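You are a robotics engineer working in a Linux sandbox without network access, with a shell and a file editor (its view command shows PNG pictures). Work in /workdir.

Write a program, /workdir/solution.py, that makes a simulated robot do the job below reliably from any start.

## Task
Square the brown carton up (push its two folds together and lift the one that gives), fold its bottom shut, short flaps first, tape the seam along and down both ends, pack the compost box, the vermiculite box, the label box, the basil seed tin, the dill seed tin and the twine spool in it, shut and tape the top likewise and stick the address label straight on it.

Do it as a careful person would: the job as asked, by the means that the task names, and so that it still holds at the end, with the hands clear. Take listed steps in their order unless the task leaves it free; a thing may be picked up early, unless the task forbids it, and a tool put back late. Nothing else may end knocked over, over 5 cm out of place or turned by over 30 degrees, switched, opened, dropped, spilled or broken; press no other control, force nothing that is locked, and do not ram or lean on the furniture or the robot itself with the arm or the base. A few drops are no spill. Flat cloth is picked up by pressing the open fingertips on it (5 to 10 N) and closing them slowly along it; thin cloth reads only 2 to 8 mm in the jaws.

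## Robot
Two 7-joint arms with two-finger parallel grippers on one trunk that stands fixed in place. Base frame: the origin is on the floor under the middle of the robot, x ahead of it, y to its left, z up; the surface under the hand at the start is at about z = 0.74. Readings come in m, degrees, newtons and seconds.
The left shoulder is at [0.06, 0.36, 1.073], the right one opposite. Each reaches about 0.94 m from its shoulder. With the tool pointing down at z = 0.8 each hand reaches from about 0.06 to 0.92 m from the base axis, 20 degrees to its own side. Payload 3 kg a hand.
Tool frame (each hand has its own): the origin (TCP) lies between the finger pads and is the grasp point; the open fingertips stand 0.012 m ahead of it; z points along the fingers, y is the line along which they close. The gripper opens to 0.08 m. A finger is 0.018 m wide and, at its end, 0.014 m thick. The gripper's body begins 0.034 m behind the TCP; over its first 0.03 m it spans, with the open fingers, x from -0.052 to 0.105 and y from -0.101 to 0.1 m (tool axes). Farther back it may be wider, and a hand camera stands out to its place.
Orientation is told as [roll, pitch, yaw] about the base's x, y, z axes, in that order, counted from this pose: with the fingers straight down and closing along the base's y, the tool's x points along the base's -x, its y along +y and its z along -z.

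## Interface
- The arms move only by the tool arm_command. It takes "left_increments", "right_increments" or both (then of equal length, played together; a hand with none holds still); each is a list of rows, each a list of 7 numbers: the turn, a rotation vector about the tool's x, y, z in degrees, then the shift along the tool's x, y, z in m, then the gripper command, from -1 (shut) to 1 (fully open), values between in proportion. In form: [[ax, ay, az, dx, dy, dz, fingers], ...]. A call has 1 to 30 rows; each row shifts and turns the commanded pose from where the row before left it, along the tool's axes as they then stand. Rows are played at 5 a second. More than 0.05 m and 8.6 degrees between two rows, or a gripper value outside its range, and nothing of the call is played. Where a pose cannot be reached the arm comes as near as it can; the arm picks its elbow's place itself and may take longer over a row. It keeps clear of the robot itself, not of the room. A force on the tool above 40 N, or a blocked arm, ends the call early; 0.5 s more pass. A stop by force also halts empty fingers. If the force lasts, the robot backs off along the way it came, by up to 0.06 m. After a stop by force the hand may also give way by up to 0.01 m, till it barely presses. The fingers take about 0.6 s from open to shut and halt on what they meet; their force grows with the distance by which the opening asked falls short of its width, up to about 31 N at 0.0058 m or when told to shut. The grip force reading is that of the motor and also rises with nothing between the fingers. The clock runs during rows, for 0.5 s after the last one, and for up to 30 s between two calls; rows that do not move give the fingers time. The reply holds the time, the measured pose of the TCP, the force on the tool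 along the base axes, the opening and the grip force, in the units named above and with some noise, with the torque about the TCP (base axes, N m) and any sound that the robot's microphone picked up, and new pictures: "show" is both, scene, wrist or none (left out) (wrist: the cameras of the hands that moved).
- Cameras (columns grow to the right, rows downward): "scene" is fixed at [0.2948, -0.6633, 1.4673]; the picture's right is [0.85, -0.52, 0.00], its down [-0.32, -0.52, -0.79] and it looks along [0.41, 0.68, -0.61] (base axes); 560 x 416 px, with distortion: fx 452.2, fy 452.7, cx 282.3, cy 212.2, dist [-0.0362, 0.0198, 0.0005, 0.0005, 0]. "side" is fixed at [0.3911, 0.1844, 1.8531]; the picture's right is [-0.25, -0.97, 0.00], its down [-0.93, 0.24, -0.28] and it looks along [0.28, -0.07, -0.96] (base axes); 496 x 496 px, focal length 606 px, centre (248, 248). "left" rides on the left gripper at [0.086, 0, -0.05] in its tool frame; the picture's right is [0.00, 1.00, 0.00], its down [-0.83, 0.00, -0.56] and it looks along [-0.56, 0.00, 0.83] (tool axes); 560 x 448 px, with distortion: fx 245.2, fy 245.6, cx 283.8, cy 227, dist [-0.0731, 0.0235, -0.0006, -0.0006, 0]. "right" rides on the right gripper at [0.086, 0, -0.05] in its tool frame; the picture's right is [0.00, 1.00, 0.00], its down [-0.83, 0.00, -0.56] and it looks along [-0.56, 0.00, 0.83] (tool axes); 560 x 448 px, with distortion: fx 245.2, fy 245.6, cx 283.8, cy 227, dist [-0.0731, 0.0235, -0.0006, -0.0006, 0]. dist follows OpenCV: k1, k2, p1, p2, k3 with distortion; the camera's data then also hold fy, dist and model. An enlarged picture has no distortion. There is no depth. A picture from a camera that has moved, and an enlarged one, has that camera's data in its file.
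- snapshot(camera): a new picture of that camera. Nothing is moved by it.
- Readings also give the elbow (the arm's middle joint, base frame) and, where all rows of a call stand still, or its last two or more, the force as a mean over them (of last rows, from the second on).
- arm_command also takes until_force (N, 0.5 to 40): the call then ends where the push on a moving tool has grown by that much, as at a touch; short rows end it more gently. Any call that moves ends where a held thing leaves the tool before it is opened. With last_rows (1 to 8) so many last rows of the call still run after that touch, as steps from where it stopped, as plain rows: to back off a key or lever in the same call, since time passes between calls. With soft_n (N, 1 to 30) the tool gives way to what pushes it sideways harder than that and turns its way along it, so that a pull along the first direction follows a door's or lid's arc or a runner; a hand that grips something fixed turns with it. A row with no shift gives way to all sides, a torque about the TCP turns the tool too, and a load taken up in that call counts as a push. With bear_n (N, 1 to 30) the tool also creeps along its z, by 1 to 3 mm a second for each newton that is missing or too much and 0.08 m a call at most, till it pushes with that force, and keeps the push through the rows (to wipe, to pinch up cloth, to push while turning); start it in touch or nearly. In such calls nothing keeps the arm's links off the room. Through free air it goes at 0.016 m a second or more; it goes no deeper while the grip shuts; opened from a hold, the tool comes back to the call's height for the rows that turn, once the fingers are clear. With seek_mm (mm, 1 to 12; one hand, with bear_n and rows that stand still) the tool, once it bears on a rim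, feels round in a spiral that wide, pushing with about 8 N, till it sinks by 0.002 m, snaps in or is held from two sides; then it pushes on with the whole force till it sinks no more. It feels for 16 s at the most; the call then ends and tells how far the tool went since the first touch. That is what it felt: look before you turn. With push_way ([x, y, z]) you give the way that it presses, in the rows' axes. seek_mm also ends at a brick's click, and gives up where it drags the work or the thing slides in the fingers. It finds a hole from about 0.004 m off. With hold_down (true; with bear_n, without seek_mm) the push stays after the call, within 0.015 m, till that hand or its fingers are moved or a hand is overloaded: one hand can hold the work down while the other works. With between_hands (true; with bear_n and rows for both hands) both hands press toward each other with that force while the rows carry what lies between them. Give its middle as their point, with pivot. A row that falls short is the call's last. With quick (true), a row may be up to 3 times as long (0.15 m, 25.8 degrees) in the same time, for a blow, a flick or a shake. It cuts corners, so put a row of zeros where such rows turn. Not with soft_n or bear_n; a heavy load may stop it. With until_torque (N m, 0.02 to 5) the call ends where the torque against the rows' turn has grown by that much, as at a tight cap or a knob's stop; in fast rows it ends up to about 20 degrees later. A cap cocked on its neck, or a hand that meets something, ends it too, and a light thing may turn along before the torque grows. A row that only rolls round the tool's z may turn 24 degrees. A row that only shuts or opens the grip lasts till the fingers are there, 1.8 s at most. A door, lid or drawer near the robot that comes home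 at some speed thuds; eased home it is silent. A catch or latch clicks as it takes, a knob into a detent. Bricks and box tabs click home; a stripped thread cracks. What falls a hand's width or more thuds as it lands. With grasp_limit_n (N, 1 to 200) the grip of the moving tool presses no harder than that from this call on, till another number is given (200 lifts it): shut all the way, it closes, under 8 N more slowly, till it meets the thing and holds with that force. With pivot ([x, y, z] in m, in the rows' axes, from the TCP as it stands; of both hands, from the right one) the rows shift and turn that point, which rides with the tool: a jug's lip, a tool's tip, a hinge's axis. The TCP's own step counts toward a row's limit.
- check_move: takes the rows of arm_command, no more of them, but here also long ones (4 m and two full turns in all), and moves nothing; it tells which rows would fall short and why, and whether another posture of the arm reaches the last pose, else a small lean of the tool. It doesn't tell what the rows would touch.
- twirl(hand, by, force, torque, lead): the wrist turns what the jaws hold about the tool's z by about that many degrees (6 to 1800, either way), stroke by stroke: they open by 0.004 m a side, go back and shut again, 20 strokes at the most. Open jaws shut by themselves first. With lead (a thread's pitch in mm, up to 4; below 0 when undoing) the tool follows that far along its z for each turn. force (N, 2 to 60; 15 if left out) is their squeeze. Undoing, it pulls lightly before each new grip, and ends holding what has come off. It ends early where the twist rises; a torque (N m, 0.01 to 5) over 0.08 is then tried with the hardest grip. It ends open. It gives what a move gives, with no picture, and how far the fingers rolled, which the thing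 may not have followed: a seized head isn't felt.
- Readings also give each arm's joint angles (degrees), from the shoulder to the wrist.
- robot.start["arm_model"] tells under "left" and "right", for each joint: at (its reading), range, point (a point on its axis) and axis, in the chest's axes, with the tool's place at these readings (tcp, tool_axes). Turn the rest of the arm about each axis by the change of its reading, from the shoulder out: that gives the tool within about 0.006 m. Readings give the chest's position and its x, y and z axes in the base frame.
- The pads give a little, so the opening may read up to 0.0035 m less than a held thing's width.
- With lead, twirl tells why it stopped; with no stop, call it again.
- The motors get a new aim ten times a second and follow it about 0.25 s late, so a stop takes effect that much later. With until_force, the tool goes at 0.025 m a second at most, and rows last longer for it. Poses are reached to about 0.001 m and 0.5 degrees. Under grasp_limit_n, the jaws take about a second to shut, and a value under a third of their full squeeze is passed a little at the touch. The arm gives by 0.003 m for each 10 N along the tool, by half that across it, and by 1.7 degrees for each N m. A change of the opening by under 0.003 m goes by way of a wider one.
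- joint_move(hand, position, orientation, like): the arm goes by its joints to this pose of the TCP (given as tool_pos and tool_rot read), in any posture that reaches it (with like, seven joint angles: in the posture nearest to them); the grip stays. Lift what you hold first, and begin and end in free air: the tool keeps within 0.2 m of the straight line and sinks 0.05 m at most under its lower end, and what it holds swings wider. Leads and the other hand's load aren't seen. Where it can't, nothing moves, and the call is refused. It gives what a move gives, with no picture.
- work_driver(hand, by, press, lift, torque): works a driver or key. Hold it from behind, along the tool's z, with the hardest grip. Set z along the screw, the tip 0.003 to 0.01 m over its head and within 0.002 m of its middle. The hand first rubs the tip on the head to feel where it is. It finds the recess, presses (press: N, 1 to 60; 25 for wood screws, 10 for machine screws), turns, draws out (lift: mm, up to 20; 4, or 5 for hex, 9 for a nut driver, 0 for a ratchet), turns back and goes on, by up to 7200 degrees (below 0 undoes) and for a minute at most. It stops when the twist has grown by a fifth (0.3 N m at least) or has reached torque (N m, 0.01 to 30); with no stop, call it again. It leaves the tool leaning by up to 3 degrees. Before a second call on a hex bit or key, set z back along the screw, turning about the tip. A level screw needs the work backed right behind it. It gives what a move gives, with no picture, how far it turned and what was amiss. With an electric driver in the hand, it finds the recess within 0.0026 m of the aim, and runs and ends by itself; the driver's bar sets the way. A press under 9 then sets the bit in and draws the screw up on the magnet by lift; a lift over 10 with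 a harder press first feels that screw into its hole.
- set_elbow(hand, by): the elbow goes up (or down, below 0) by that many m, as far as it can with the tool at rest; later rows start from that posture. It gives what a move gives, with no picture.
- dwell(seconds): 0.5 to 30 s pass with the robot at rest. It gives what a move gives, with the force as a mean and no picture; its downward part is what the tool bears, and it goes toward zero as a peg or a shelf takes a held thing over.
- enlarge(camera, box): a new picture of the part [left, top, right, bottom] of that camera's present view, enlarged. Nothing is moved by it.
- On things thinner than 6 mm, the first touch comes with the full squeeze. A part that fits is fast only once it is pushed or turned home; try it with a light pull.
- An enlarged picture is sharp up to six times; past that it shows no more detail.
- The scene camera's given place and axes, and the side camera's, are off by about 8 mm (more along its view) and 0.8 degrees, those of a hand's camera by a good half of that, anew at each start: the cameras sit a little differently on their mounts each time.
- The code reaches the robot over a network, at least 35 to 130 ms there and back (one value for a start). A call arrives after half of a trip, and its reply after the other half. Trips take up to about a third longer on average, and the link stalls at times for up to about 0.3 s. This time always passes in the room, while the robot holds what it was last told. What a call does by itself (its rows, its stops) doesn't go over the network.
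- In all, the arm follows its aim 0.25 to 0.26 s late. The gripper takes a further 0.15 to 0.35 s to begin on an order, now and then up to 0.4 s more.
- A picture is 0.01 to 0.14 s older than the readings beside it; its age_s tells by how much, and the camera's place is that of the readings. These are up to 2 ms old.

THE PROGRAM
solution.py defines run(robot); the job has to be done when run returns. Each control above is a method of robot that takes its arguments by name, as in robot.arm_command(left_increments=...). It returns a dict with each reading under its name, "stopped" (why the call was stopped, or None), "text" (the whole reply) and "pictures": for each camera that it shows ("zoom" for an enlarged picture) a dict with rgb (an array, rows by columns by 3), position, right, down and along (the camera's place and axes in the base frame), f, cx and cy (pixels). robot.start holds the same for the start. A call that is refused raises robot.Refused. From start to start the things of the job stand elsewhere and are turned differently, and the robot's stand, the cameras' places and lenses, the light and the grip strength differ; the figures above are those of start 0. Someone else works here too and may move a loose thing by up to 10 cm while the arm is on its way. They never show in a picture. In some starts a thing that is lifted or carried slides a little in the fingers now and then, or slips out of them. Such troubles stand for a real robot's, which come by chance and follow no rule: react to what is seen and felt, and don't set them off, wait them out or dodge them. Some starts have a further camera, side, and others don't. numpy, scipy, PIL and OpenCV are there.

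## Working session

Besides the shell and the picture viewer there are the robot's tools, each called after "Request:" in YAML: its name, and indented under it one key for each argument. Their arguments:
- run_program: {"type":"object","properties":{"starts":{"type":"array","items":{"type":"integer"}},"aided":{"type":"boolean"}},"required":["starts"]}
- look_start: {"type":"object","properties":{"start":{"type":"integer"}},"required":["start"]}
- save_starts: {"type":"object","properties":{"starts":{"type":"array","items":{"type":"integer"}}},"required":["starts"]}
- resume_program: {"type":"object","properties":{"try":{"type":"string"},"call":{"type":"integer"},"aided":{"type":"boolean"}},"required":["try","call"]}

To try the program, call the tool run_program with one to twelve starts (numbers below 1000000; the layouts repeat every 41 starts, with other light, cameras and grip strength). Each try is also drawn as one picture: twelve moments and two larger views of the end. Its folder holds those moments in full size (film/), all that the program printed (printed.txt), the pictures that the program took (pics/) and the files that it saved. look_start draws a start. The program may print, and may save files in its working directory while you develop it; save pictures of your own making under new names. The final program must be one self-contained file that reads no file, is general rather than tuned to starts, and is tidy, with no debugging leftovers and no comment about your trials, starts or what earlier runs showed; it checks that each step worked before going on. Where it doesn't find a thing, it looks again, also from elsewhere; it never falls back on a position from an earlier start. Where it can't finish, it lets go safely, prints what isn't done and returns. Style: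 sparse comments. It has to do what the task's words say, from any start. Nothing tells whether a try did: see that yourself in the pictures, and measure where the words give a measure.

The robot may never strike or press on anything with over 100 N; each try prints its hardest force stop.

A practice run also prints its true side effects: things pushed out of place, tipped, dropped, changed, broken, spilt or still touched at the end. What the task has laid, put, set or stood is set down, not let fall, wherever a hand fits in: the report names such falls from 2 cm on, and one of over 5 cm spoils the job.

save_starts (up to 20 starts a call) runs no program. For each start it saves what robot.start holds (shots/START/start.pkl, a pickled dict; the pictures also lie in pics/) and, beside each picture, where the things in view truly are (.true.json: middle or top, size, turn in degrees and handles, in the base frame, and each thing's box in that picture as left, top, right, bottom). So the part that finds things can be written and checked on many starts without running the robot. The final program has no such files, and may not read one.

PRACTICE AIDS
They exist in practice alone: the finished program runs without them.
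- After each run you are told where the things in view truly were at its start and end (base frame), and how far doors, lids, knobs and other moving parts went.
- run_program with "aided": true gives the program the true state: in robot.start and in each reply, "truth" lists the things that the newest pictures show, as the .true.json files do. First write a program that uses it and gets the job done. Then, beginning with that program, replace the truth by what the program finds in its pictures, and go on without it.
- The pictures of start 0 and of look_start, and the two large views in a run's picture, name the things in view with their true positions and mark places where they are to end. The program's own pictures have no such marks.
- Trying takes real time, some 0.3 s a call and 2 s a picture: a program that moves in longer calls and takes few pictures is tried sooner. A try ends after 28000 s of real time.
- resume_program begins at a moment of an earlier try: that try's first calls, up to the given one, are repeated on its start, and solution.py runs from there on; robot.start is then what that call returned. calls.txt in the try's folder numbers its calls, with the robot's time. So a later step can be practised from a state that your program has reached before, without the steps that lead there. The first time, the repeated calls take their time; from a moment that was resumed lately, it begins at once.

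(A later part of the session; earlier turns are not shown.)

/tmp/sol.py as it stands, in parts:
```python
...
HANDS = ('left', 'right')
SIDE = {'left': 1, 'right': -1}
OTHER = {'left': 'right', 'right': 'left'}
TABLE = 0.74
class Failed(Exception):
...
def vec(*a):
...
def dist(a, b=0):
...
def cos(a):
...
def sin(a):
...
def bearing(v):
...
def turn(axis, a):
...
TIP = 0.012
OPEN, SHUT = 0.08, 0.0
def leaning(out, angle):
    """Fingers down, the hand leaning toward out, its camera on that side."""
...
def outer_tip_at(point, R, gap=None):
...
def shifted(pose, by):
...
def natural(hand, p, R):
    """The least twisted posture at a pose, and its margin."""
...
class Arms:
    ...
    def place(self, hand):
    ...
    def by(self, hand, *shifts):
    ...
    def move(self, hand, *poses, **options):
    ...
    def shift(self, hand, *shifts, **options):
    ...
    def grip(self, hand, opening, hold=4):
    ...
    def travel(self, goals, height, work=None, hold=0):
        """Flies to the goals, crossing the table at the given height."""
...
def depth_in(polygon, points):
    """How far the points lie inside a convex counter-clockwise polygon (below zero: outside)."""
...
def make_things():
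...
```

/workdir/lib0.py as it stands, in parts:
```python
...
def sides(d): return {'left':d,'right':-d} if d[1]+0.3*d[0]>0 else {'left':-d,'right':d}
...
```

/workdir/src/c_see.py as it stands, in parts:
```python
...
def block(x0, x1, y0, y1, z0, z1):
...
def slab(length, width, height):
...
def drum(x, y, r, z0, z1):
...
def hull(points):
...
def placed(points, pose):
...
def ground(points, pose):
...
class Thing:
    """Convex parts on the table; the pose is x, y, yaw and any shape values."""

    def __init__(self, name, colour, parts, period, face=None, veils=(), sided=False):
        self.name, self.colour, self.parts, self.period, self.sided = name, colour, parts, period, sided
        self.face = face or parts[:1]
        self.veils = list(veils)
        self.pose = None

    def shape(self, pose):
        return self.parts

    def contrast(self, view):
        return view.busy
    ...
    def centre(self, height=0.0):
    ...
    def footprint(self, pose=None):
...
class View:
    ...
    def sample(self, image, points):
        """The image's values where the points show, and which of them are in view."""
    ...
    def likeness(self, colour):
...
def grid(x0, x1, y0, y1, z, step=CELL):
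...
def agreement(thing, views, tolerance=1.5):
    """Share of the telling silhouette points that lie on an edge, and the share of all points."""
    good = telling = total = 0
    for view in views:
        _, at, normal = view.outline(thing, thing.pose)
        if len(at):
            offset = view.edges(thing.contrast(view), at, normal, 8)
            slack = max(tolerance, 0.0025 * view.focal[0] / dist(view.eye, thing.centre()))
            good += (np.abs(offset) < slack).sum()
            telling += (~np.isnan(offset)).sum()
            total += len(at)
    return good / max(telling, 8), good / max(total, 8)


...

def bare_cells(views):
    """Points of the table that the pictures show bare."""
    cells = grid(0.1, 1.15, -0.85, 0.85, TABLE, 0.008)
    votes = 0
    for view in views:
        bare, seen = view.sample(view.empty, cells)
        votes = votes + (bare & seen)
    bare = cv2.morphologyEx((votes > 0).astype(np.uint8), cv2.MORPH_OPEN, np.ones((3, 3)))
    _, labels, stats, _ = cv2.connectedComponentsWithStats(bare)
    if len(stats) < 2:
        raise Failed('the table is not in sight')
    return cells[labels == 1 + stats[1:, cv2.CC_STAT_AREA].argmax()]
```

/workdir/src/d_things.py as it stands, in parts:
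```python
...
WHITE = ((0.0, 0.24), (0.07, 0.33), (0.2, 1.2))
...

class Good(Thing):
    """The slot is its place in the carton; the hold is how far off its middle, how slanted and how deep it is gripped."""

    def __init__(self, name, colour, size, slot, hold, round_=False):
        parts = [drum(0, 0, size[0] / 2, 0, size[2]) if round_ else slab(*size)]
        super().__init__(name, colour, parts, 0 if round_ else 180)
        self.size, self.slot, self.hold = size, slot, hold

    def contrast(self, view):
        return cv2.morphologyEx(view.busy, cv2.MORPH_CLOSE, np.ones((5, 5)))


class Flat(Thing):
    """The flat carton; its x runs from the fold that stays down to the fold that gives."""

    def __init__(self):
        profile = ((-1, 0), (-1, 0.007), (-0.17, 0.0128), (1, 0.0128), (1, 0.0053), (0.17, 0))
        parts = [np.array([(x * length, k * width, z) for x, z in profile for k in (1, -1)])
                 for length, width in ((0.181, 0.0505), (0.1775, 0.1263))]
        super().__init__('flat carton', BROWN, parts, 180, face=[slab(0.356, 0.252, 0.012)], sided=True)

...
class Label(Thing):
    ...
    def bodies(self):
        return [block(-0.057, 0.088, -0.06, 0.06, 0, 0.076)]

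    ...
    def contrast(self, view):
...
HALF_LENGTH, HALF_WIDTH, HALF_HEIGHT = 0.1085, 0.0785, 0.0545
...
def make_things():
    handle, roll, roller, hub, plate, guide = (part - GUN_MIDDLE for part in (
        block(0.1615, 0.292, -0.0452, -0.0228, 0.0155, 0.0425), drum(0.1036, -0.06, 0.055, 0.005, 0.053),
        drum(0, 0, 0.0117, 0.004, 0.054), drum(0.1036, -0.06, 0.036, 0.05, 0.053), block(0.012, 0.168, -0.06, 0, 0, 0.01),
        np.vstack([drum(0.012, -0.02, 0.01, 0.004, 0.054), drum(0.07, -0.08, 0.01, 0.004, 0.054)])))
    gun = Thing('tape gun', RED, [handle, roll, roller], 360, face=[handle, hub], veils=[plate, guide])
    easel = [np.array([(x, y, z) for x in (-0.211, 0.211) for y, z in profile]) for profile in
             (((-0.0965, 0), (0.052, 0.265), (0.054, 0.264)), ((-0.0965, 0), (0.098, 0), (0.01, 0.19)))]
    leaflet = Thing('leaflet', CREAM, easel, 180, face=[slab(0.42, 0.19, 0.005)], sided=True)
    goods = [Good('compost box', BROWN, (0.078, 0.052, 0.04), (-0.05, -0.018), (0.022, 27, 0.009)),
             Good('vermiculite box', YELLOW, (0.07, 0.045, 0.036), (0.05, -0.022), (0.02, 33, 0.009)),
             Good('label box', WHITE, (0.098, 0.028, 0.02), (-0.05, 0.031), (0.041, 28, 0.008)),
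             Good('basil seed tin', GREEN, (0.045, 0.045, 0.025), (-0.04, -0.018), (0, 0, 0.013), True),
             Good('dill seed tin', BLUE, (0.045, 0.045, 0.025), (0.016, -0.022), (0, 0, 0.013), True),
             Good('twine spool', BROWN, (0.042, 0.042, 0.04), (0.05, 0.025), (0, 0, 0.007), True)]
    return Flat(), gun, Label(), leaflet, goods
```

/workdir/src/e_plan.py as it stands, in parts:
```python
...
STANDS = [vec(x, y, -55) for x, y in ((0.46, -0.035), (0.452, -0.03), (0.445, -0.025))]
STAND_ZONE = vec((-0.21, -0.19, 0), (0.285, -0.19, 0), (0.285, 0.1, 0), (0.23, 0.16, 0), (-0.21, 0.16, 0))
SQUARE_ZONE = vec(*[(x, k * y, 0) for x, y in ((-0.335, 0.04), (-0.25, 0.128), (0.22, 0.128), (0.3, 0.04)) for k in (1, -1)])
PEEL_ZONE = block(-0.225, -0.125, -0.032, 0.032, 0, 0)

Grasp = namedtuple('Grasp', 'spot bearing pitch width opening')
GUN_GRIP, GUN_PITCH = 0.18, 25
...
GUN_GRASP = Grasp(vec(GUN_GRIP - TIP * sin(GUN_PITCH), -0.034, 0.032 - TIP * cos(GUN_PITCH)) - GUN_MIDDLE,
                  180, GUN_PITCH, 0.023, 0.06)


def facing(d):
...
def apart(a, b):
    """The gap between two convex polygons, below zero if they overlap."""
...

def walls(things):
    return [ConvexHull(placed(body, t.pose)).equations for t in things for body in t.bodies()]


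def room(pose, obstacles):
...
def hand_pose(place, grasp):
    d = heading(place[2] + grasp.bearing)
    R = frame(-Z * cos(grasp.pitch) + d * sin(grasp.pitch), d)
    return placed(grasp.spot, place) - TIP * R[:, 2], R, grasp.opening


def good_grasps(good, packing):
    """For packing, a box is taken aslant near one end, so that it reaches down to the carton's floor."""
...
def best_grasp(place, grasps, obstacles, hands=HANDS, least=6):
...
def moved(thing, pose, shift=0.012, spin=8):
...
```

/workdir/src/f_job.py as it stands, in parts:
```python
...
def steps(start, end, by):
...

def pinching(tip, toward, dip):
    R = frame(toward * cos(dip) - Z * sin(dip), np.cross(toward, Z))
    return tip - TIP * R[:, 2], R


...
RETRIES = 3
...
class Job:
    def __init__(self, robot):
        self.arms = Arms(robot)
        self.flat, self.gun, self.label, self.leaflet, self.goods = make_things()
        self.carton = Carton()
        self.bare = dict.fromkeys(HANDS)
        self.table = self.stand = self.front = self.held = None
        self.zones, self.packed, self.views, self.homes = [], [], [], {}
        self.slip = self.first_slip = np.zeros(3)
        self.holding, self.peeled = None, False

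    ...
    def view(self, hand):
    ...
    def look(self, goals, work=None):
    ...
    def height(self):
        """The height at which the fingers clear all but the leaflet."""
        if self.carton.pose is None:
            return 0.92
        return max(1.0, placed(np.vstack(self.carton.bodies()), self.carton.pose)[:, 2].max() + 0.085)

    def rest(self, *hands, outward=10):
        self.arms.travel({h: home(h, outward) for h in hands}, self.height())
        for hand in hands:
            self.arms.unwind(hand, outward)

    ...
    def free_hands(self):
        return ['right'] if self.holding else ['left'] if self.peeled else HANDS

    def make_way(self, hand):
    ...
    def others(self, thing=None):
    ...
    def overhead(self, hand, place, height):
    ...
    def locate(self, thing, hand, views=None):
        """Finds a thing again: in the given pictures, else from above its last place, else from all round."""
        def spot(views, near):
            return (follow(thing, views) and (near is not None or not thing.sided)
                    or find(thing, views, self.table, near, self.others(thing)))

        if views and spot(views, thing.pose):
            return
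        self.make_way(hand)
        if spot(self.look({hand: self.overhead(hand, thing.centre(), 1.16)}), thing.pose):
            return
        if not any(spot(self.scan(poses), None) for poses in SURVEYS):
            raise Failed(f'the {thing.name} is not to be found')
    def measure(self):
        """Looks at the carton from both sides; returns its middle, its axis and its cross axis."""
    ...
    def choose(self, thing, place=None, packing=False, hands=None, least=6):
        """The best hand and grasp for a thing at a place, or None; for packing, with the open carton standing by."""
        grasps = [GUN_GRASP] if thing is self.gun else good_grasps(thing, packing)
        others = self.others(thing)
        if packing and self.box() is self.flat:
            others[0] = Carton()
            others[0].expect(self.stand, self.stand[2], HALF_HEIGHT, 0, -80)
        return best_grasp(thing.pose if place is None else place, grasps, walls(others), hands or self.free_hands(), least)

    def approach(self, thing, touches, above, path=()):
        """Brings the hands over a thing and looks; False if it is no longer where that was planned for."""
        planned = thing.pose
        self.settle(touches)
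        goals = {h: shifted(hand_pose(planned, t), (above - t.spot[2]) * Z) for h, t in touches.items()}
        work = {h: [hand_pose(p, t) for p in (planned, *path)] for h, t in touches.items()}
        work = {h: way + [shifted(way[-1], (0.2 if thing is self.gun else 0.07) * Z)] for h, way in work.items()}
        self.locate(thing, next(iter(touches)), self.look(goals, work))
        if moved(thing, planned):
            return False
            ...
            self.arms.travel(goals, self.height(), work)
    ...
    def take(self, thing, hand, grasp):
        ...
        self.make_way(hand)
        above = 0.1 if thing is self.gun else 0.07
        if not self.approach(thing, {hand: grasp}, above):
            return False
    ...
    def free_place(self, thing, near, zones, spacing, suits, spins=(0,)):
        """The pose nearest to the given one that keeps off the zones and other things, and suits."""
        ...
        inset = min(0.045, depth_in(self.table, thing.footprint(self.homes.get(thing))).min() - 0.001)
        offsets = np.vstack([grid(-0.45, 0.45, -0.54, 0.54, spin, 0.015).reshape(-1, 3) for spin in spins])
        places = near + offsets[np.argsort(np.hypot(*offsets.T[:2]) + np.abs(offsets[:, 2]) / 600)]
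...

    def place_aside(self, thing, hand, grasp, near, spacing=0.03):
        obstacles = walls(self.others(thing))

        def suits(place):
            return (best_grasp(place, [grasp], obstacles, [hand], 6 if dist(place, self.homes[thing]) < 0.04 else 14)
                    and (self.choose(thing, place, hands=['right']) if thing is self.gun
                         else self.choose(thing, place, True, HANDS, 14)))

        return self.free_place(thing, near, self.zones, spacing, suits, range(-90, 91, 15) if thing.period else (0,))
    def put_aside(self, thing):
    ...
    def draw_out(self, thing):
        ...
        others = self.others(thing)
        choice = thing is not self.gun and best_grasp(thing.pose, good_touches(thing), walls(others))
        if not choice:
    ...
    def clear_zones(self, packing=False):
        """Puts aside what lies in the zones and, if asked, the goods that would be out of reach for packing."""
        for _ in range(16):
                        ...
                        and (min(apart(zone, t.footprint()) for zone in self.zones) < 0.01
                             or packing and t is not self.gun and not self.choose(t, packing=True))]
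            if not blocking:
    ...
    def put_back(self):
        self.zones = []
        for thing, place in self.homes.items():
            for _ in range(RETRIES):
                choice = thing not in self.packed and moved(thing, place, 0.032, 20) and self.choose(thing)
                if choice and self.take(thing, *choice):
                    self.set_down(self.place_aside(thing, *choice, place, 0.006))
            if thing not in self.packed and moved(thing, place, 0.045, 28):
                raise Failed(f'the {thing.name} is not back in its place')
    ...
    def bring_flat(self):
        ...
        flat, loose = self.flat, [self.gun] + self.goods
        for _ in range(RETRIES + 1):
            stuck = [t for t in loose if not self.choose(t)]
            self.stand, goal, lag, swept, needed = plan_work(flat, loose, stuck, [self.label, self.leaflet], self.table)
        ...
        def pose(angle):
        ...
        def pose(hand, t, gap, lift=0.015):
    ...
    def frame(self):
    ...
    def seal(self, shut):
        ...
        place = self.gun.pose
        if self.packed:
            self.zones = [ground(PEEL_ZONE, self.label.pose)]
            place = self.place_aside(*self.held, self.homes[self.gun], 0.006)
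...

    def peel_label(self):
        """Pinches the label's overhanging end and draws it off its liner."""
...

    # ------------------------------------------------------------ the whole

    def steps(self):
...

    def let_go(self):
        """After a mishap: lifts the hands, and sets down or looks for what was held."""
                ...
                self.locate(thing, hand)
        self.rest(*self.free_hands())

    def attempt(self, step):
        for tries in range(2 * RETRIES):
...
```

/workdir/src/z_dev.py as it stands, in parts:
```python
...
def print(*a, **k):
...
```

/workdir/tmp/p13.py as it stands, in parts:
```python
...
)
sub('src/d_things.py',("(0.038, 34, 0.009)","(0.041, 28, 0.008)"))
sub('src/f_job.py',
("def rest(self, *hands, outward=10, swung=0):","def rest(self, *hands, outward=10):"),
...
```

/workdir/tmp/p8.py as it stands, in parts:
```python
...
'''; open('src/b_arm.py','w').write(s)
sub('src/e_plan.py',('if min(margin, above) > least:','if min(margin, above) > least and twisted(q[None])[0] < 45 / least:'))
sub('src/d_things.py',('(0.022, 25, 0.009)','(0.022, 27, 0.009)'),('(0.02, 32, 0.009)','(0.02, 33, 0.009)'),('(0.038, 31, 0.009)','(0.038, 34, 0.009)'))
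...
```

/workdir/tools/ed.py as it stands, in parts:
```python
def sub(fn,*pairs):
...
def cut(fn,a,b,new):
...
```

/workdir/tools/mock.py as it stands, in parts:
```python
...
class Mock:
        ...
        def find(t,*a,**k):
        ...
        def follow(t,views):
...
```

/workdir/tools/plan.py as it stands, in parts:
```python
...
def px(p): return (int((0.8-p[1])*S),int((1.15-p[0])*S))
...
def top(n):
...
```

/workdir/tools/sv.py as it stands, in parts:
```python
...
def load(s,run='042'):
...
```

View /workdir/tmp/a.png

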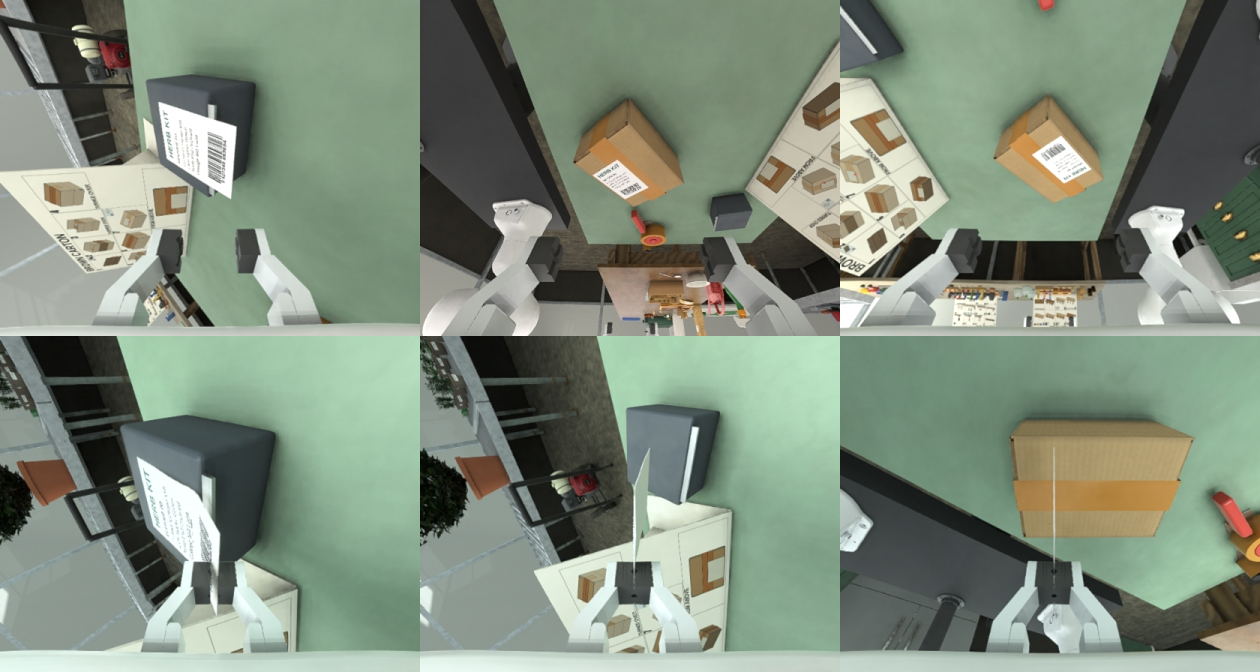

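```bash
cd /workdir; cat > tmp/p14.py <<'P'
from ed import *
sub('src/c_see.py',
('''    """Convex parts on the table; the pose is x, y, yaw and any shape values."""

''','''    """Convex parts on the table; the pose is x, y, yaw and any shape values."""

    slack = 0.0025

'''),
("slack = max(tolerance, 0.0025 * view.focal[0]","slack = max(tolerance, thing.slack * view.focal[0]"),
('''def bare_cells(views):''','''def coloured(views, points, colour):
    """The share of the points in view that show the colour."""
    found = [view.sample(view.likeness(colour), points) for view in views]
    alike = np.concatenate([like[seen] for like, seen in found])
    return alike.sum() / (len(alike) + 1)


def bare_cells(views):'''))
cut('src/d_things.py','class Good(Thing):','    def contrast(self, view):\n        return cv2.morphologyEx(view.busy','''class Good(Thing):
    """The slot is its place in the carton; the hold is how far off its middle, how slanted and how deep it is gripped."""

    def __init__(self, name, colour, size, slot, hold, round_=False):
        super().__init__(name, colour, [], 0)
        length, width, height = size
        if round_:
            lying = drum(0, width / 2, width / 2, -height / 2, height / 2)[:, [0, 2, 1]]
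            self.ways = [(drum(0, 0, width / 2, 0, height), 0, hold), (lying, 180, (0, 0, 0.012))]
        else:
            self.ways = [(slab(*size), 180, hold), (slab(length, height, width), 180, hold),
                         (slab(width, height, length), 180, (0, 0, 0.012))]
        self.slot, self.fallen = slot, False
        self.lay(self.ways[0])

    def lay(self, way):
        part, self.period, self.hold = way
        self.parts, self.face, self.size = [part], [part], np.ptp(part, axis=0)

''')
sub('src/d_things.py',
("        return [block(-0.057, 0.088, -0.06, 0.06, 0, 0.076)]","        return [block(-0.035, 0.088, -0.06, 0.06, 0, 0.076), block(-0.057, 0, -0.038, 0.038, 0, 0.076)]"),
("face=[slab(0.42, 0.19, 0.005)], sided=True)\n","face=[slab(0.42, 0.19, 0.005)], sided=True)\n    leaflet.slack = 0.008\n"))
sub('src/e_plan.py',
("PEEL_ZONE = block(-0.225, -0.125, -0.032, 0.032, 0, 0)\n","PEEL_ZONE = block(-0.225, -0.125, -0.032, 0.032, 0, 0)\nARMS_ZONE = block(0, 0.76, -0.8, 0.8, 0, 0)\n"),
("Grasp = namedtuple('Grasp', 'spot bearing pitch width opening')","Grasp = namedtuple('Grasp', 'spot bearing pitch width opening cant', defaults=[0])"),
("                  180, GUN_PITCH, 0.023, 0.06)\n","""                  180, GUN_PITCH, 0.023, 0.06)
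LEAFLET_GRASPS = [Grasp(vec(0, 0.0408, 0.243), b, pitch, 0.002, 0.07, -29.3 * cos(b)) for b in (0, 180) for pitch in (0, 20)]
"""),
("    R = frame(-Z * cos(grasp.pitch) + d * sin(grasp.pitch), d)","    R = turn(d, grasp.cant) @ frame(-Z * cos(grasp.pitch) + d * sin(grasp.pitch), d)"),
('''def walls(things):
    return [ConvexHull(placed(body, t.pose)).equations for t in things for body in t.bodies()]''',
'''def walls(things, place=None):
    return [ConvexHull(placed(body, t.pose if place is None else place)).equations for t in things for body in t.bodies()]'''))
sub('src/f_job.py',
('''def pinching(tip, toward, dip):
    R = frame(toward * cos(dip) - Z * sin(dip), np.cross(toward, Z))
    return tip - TIP * R[:, 2], R
''','''def pinching(hand, tip, toward, dip):
    R = frame(toward * cos(dip) - Z * sin(dip), SIDE[hand] * np.cross(Z, toward))
    return tip - TIP * R[:, 2], R
'''),
("self.holding, self.peeled = None, False","self.holding = self.peeled = None"),
('''        """The height at which the fingers clear all but the leaflet."""
''','''        """The height at which the fingers clear all that is within the arms' usual reach."""
        if self.crowded() or self.held and self.held[0] is self.leaflet:
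            return 1.09
'''),
('''    def rest(self, *hands''','''    def crowded(self):
        return self.leaflet.pose is not None and apart(ground(STAND_ZONE, STANDS[-1]), self.leaflet.footprint()) < 0

    def rest(self, *hands'''),
("['left'] if self.peeled else HANDS","[OTHER[self.peeled]] if self.peeled else HANDS"),
('''            return (follow(thing, views) and (near is not None or not thing.sided)
                    or find(thing, views, self.table, near, self.others(thing)))

        if views and spot(views, thing.pose):
            return
        self.make_way(hand)
        if spot(self.look({hand: self.overhead(hand, thing.centre(), 1.16)}), thing.pose):
            return
''','''            if thing in self.goods and thing.fallen:
                return find_fallen(thing, views, self.table, near, self.others(thing))
            return (follow(thing, views) and (near is not None or not thing.sided)
                    or find(thing, views, self.table, near, self.others(thing)))

        if thing is not self.leaflet:
            if views and spot(views, thing.pose):
                return
            self.make_way(hand)
            if spot(self.look({hand: self.overhead(hand, thing.centre(), 1.16)}), thing.pose):
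                return
'''),
("        grasps = [GUN_GRASP] if thing is self.gun else good_grasps(thing, packing)\n",
 "        grasps = {self.gun: [GUN_GRASP], self.leaflet: LEAFLET_GRASPS}.get(thing) or good_grasps(thing, packing)\n"),
('''    def approach(self''','''    def serves(self, thing, place, least):
        """Whether the job can go on with the thing at that place."""
        if thing is self.leaflet:
            poses = hand_pose(self.gun.pose, GUN_GRASP), (*self.label_end(-0.05, 0.06), 0.03), (*self.label_end(0, 0), 0.03)
            return min(room(pose, walls([thing], place)) for pose in poses) > 0.015
        return self.choose(thing, place, hands=['right']) if thing is self.gun else self.choose(thing, place, True, HANDS, least)

    def approach(self'''),
("        above = 0.1 if thing is self.gun else 0.07\n","        above = 0.1 if thing is self.gun else max(0.07, thing.parts[0][:, 2].max() + 0.03 + 0.02 * (thing is self.leaflet))\n"),
('''    def place_aside(self, thing, hand, grasp, near, spacing=0.03):
        obstacles = walls(self.others(thing))

        def suits(place):
            return (best_grasp(place, [grasp], obstacles, [hand], 6 if dist(place, self.homes[thing]) < 0.04 else 14)
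                    and (self.choose(thing, place, hands=['right']) if thing is self.gun
                         else self.choose(thing, place, True, HANDS, 14)))
''','''    def place_aside(self, thing, hand, grasp, near, spacing=0.03):
        obstacles = walls(self.others(thing))

        def suits(place):
            least = 6 if dist(place, self.homes[thing]) < 0.04 or thing is self.leaflet else 14
            return best_grasp(place, [grasp], obstacles, [hand], least) and (not self.zones or self.serves(thing, place, 14))
'''),
("grid(-0.45, 0.45, -0.54, 0.54, spin, 0.015)","grid(-0.45, 0.66, -0.54, 0.54, spin, 0.015)"),
("        choice = thing is not self.gun and best_grasp(","        choice = thing in self.goods and best_grasp("),
("                             or packing and t is not self.gun and not self.choose(t, packing=True))]","                             or packing and not self.serves(t, t.pose, 6))]"),
('''the goods that would be out of reach for packing."""''','''what would be out of reach later on."""'''),
('''        for thing, place in self.homes.items():
            for _ in range(RETRIES):
                choice = thing not in self.packed and moved(thing, place, 0.032, 20) and self.choose(thing)
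''','''        for thing, place in reversed([item for item in self.homes.items() if item[0] not in self.packed]):
            hands = [h for h in HANDS if self.choose(thing, place, hands=[h], least=2)]
            for _ in range(RETRIES):
                choice = moved(thing, place, 0.032, 20) and (self.choose(thing, hands=hands) or self.choose(thing))
'''),
("            if thing not in self.packed and moved(thing, place, 0.045, 28):","            if moved(thing, place, 0.045, 28):"),
('''        for _ in range(RETRIES + 1):
            stuck =''','''        for _ in range(RETRIES + 2):
            if self.crowded():
                self.zones = [ground(ARMS_ZONE, (0, 0, 0))]
                self.put_aside(self.leaflet)
                continue
            stuck ='''),
("        if self.packed:\n            self.zones","        if self.packed and self.serves(self.gun, self.homes[self.gun], 6):\n            self.zones"),
)
cut('src/f_job.py','    def peel_label(self):','    # ------------------------------------------------------------ the whole','''    def label_hand(self):
        return 'left' if self.label.pose[1] > 0 else 'right'

    def label_end(self, ahead, up):
        axis = self.label.axis()
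        return pinching(self.label_hand(), self.label.centre(0.08 + up) + (ahead - 0.043) * axis, axis, 45)

    def peel_label(self):
        """Pinches the label's overhanging end and draws it off its liner."""
        arms, hand, end = self.arms, self.label_hand(), self.label_end
        self.rest(OTHER[hand])
        self.locate(self.label, hand, self.look({hand: (*end(-0.05, 0.06), 0.03)}, {hand: [end(0, 0), end(0, 0.145)]}))
        arms.travel({hand: (*end(-0.04, 0.002), 0.03)}, arms.place(hand)[2] - 0.01)
        arms.move(hand, end(0, 0.002), step=0.01, hold=1)
        arms.move(hand, (*end(0, -0.003), SHUT), hold=5)
        self.peeled = hand
        arms.move(hand, end(0, 0.01), end(0.005, 0.035), end(0.01, 0.065), end(0, 0.105), end(-0.04, 0.145), step=0.01, hold=1)
        if coloured([self.view(hand)], placed(grid(0, 0.05, -0.03, 0.03, 0.075), self.label.pose), WHITE) > 0.45:
            self.peeled = None
            raise Failed('the label stayed on its feeder')

    def make_room(self):
        """Sets the finished carton aside where the leaflet, if that was moved, has to go back."""
        if self.leaflet in self.homes:
            way = np.vstack([self.leaflet.footprint(), self.leaflet.footprint(self.homes[self.leaflet])])
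            self.stand = self.free_place(self.carton, self.stand, [way[hull(way)]], 0.05, lambda place: True)
            self.measure()

    def stick_label(self):
        """Lowers the hanging label onto the front flap, far end first, and presses it down."""
        if not self.peeled:
            self.make_room()
            self.peel_label()
        arms, hand, other, (middle, u, w) = self.arms, self.peeled, OTHER[self.peeled], self.measure()
        spot = middle + (HALF_HEIGHT - 0.0005) * Z + 0.036 * np.sign(self.front @ w) * w
        u = -SIDE[hand] * u

        def lowering(angle):
            dip = max(angle, 45)
            free = 0.105 * (1 - math.radians(dip - angle) ** 2 / 10)
            return pinching(hand, spot - 0.057 * u + free * (cos(angle) * u + sin(angle) * Z), -u, dip)

        def dab(ahead, up):
            return outer_tip_at(spot - ahead * u + up * Z, leaning(-u, 22), 0.03)

        arms.travel({other: shifted(dab(0.2, 0.06), 0.16 * SIDE[other] * w)}, self.height(), {other: [dab(0.047, 0), dab(-0.05, 0)]})
        arms.travel({hand: pinching(hand, spot - 0.057 * u + 0.14 * Z, -u, 90)}, TABLE + 0.24,
                    {hand: [lowering(75), lowering(45), lowering(14)]}, hold=4)
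        arms.move(hand, shifted(lowering(75), 0.02 * Z), step=0.01, hold=2)
        arms.move(hand, lowering(75), step=0.004, hold=2)
        arms.move(hand, *map(lowering, steps(70, 14, -5)), hold=2)
        arms.move(other, dab(0.08, 0.03), dab(0.045, 0.008), step=0.02)
        arms.move(other, dab(0.045, -0.003), step=0.004, hold=2)
        arms.grip(hand, 0.012, 5)
        self.peeled = None
        arms.shift(hand, 0.04 * u, step=0.004)
        arms.shift(hand, 0.1 * Z + 0.14 * u)
        for ahead in (0.025, 0.005, -0.015, -0.035, -0.05):
            arms.move(other, *arms.by(other, 0.015 * Z), dab(ahead, 0.01))
            arms.move(other, dab(ahead, -0.003), step=0.005, hold=2)
        arms.shift(other, 0.03 * Z)
        self.measure()
        if coloured(self.views, placed(grid(-0.05, 0.05, -0.03, 0.03, spot[2] - TABLE), (*spot[:2], bearing(u))), WHITE) < 0.35:
            raise Failed('the label is not on the carton')

''')
sub('src/c_see.py',('''def coloured(views''','''def find_fallen(good, views, table, near, taken):
    """Finds a good that may have come to lie on any of its sides."""
    before, found = good.pose, []
    for way in good.ways:
        good.lay(way)
        if find(good, views, table, near, taken):
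            found.append((sum(agreement(good, views)), way, good.pose))
        good.pose = before
    _, way, good.pose = max(found, key=lambda f: f[0], default=(0, good.ways[0], before))
    good.lay(way)
    return bool(found)


def coloured(views'''))
cut('src/f_job.py','''            else:
                self.held = None
                arms.grip(hand, OPEN, 2)''','''        self.rest(*self.free_hands())

    def attempt''','''            else:
                self.look_for_dropped()
''')
sub('src/f_job.py',('''    def let_go(self):''','''    def look_for_dropped(self):
        """A good that was lost over the open carton and is not on the table has fallen in."""
        (thing, hand, grasp), self.held = self.held, None
        where, thing.fallen = self.arms.place(hand), True
        self.arms.grip(hand, OPEN, 2)
        if dist(where[:2], hand_pose(thing.pose, grasp)[0][:2]) > 0.05:
            thing.pose = vec(*where[:2], thing.pose[2])
        try:
            self.locate(thing, hand)
        except Failed:
            if not (thing in self.goods and self.carton.middle == HALF_HEIGHT and dist(where[:2], self.carton.pose[:2]) < 0.15):
                raise
            self.packed.append(thing)

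    def let_go(self):'''))
P
PYTHONPATH=tools python3 tmp/p14.py; cat tools/ed.py; sed -n '/def let_go/,/def attempt/p' src/f_job.py; (python3 tools/mock.py -v 1 19 > tmp/m1.txt &  python3 tools/mock.py -v 31 33 > tmp/m2.txt; wait); cut -c1-220 tmp/m1.txt tmp/m2.txt
```

```text
def sub(fn,*pairs):
    fn='/workdir/'+fn; s=open(fn).read()
    for a,b in pairs:
        assert s.count(a)==1,(fn,a,s.count(a)); s=s.replace(a,b)
    open(fn,'w').write(s)
def cut(fn,a,b,new):
    fn='/workdir/'+fn; s=open(fn).read(); assert s.count(a)==1,(a,s.count(a)); i=s.index(a); j=s.index(b,i) if b else len(s)
    open(fn,'w').write(s[:i]+new+s[j:])
    def let_go(self):
        """After a mishap: lifts the hands, and sets down or looks for what was held."""
        arms = self.arms
        for hand in self.free_hands():
            arms.resync(hand)
            push = arms.force(hand)
            arms.shift(hand, 0.008 * unit(push) * (dist(push) > 5) + 0.01 * Z, 0.1 * Z, step=0.02)
        if self.held:
            thing, hand, grasp = self.held
            if self.gripping():
                self.set_down(self.place_aside(thing, hand, grasp, thing.pose, 0))
            else:
                self.look_for_dropped()
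        self.rest(*self.free_hands())

    def attempt(self, step):
   find the things 20 17
1 FAILED square the carton there is no free place for the leaflet ['square_up:1550', 'bring_flat:1458', 'put_aside:1394', 'place_aside:1387', 'free_place:1378']
     38 :1550>bring_flat:1458>put_aside:1393>take:1310>approach:1303 arms close w6/w7 -0.043 
     39 square_up:1550>bring_flat:1458>put_aside:1393>take:1313 arms close w6/w7 -0.035 
     40 square_up:1550>bring_flat:1458>put_aside:1393>take:1314 arms close w6/w7 -0.027 
     42 square_up:1550>bring_flat:1458>put_aside:1393>take:1321 arms close w6/w7 -0.038 
   find the things 20 17
19 FAILED square the carton there is no free place for the leaflet ['square_up:1550', 'bring_flat:1458', 'put_aside:1394', 'place_aside:1387', 'free_place:1378']
   find the things 20 17
31 FAILED square the carton no hand gets at the tape gun ['square_up:1550', 'bring_flat:1471', 'clear_zones:1435', 'put_aside:1392', 'draw_out:1414']
   find the things 20 17
33 FAILED square the carton there is no free place for the leaflet ['square_up:1550', 'bring_flat:1458', 'put_aside:1394', 'place_aside:1387', 'free_place:1378']
     38 :1550>bring_flat:1458>put_aside:1393>take:1310>approach:1303 arms close w6/w7 -0.031 
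     39 square_up:1550>bring_flat:1458>put_aside:1393>take:1313 arms close w6/w7 -0.02 
     40 square_up:1550>bring_flat:1458>put_aside:1393>take:1314 arms close w6/w7 -0.009 
     42 square_up:1550>bring_flat:1458>put_aside:1393>take:1321 arms close w6/w7 -0.026 
```

```bash
cd /workdir; cat > tmp/lf.py <<'P'
exec(open('/workdir/tools/plan.py').read().split("if __name__")[0])
exec(open('/workdir/src/f_job.py').read())
ims=[]
for n in (1,19,31,33):
    lay,tab=pickle.load(open(f'/workdir/tmp/lays/{n}.pkl','rb')); im=top(n)
    f,g,l,lf,goods=make_things(); T=[f,g,l]+goods
    for t in T+[lf]: t.pose=lay[t.name]
    J=Job.__new__(Job); J.label,J.gun,J.leaflet=l,g,lf
    S_=[t.footprint() for t in T]; best=[]
    print(n,'home',{h:[round(natural(h,*hand_pose(lf.pose,G)[:2])[1]) for G in LEAFLET_GRASPS] for h in HANDS})
    for x in np.arange(.25,1.05,.02):
        for y in np.arange(-.4,.72,.03):
            for yaw in range(0,360,15):
                p=vec(x,y,yaw); sh=lf.footprint(p)
                if depth_in(tab,sh).min()<-.0 or min(apart(sh,s) for s in S_)<.012 or apart(sh,ground(STAND_ZONE,STANDS[0]))<.1: continue
                ok=J.serves(lf,p,6)
                for h in HANDS:
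                    m=max(min(natural(h,hand_pose(p,G)[0]+up*Z,hand_pose(p,G)[1])[1] for up in (0,.04)) for G in LEAFLET_GRASPS)
                    if m>2:
                        cv2.circle(im,px(p),3,(0,200,0) if ok else (0,0,255),-1 if h=='left' else 1); best.append((ok,round(m),h[0],p.round(2).tolist(),round(depth_in(tab,sh).min(),3)))
    print(len(best),sorted([b for b in best if b[0]],key=lambda b:-b[1])[:4]); print('   ',sorted([b for b in best if b[0] and b[3][0]>.8],key=lambda b:-b[1])[:4])
    ims.append(im)
cv2.imwrite('/workdir/tmp/a.png',np.vstack([np.hstack(ims[i:i+2]) for i in range(0,len(ims),2)]))
P
time python3 tmp/lf.py
```

```text
1 home {'left': [17, 36, 17, 11], 'right': [31, 40, 54, 75]}
56 [(np.True_, 45, 'l', [0.91, 0.5, 105.0], np.float64(0.013)), (np.True_, 42, 'l', [0.93, 0.35, 90.0], np.float64(0.049)), (np.True_, 42, 'l', [0.93, 0.38, 90.0], np.float64(0.049)), (np.True_, 41, 'l', [0.93, 0.32, 90.0], np.float64(0.049))]
    [(np.True_, 45, 'l', [0.91, 0.5, 105.0], np.float64(0.013)), (np.True_, 42, 'l', [0.93, 0.35, 90.0], np.float64(0.049)), (np.True_, 42, 'l', [0.93, 0.38, 90.0], np.float64(0.049)), (np.True_, 41, 'l', [0.93, 0.32, 90.0], np.float64(0.049))]
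19 home {'left': [28, 49, 28, 16], 'right': [25, 22, 43, 57]}
4 [(np.True_, 79, 'l', [0.45, 0.56, 345.0], np.float64(0.001)), (np.True_, 76, 'l', [0.45, 0.59, 0.0], np.float64(0.005)), (np.True_, 55, 'l', [0.45, 0.59, 180.0], np.float64(0.005))]
    []
31 home {'left': [26, 43, 22, 16], 'right': [28, 31, 66, 81]}
50 [(np.True_, 39, 'l', [0.93, 0.44, 105.0], np.float64(0.054)), (np.True_, 39, 'l', [0.93, 0.47, 105.0], np.float64(0.024)), (np.True_, 35, 'l', [0.95, 0.41, 105.0], np.float64(0.05)), (np.True_, 33, 'l', [0.95, 0.38, 105.0], np.float64(0.05))]
    [(np.True_, 39, 'l', [0.93, 0.44, 105.0], np.float64(0.054)), (np.True_, 39, 'l', [0.93, 0.47, 105.0], np.float64(0.024)), (np.True_, 35, 'l', [0.95, 0.41, 105.0], np.float64(0.05)), (np.True_, 33, 'l', [0.95, 0.38, 105.0], np.float64(0.05))]
33 home {'left': [13, 30, 13, 13], 'right': [37, 38, 52, 72]}
60 [(np.True_, 59, 'l', [0.85, 0.5, 120.0], np.float64(0.008)), (np.True_, 59, 'l', [0.87, 0.38, 75.0], np.float64(0.025)), (np.True_, 59, 'l', [0.87, 0.41, 90.0], np.float64(0.033)), (np.True_, 58, 'l', [0.87, 0.38, 90.0], np.float64(0.05))]
    [(np.True_, 59, 'l', [0.85, 0.5, 120.0], np.float64(0.008)), (np.True_, 59, 'l', [0.87, 0.38, 75.0], np.float64(0.025)), (np.True_, 59, 'l', [0.87, 0.41, 90.0], np.float64(0.033)), (np.True_, 58, 'l', [0.87, 0.38, 90.0], np.float64(0.05))]
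real	0m46.551s
user	0m46.576s
sys	0m0.100s
```

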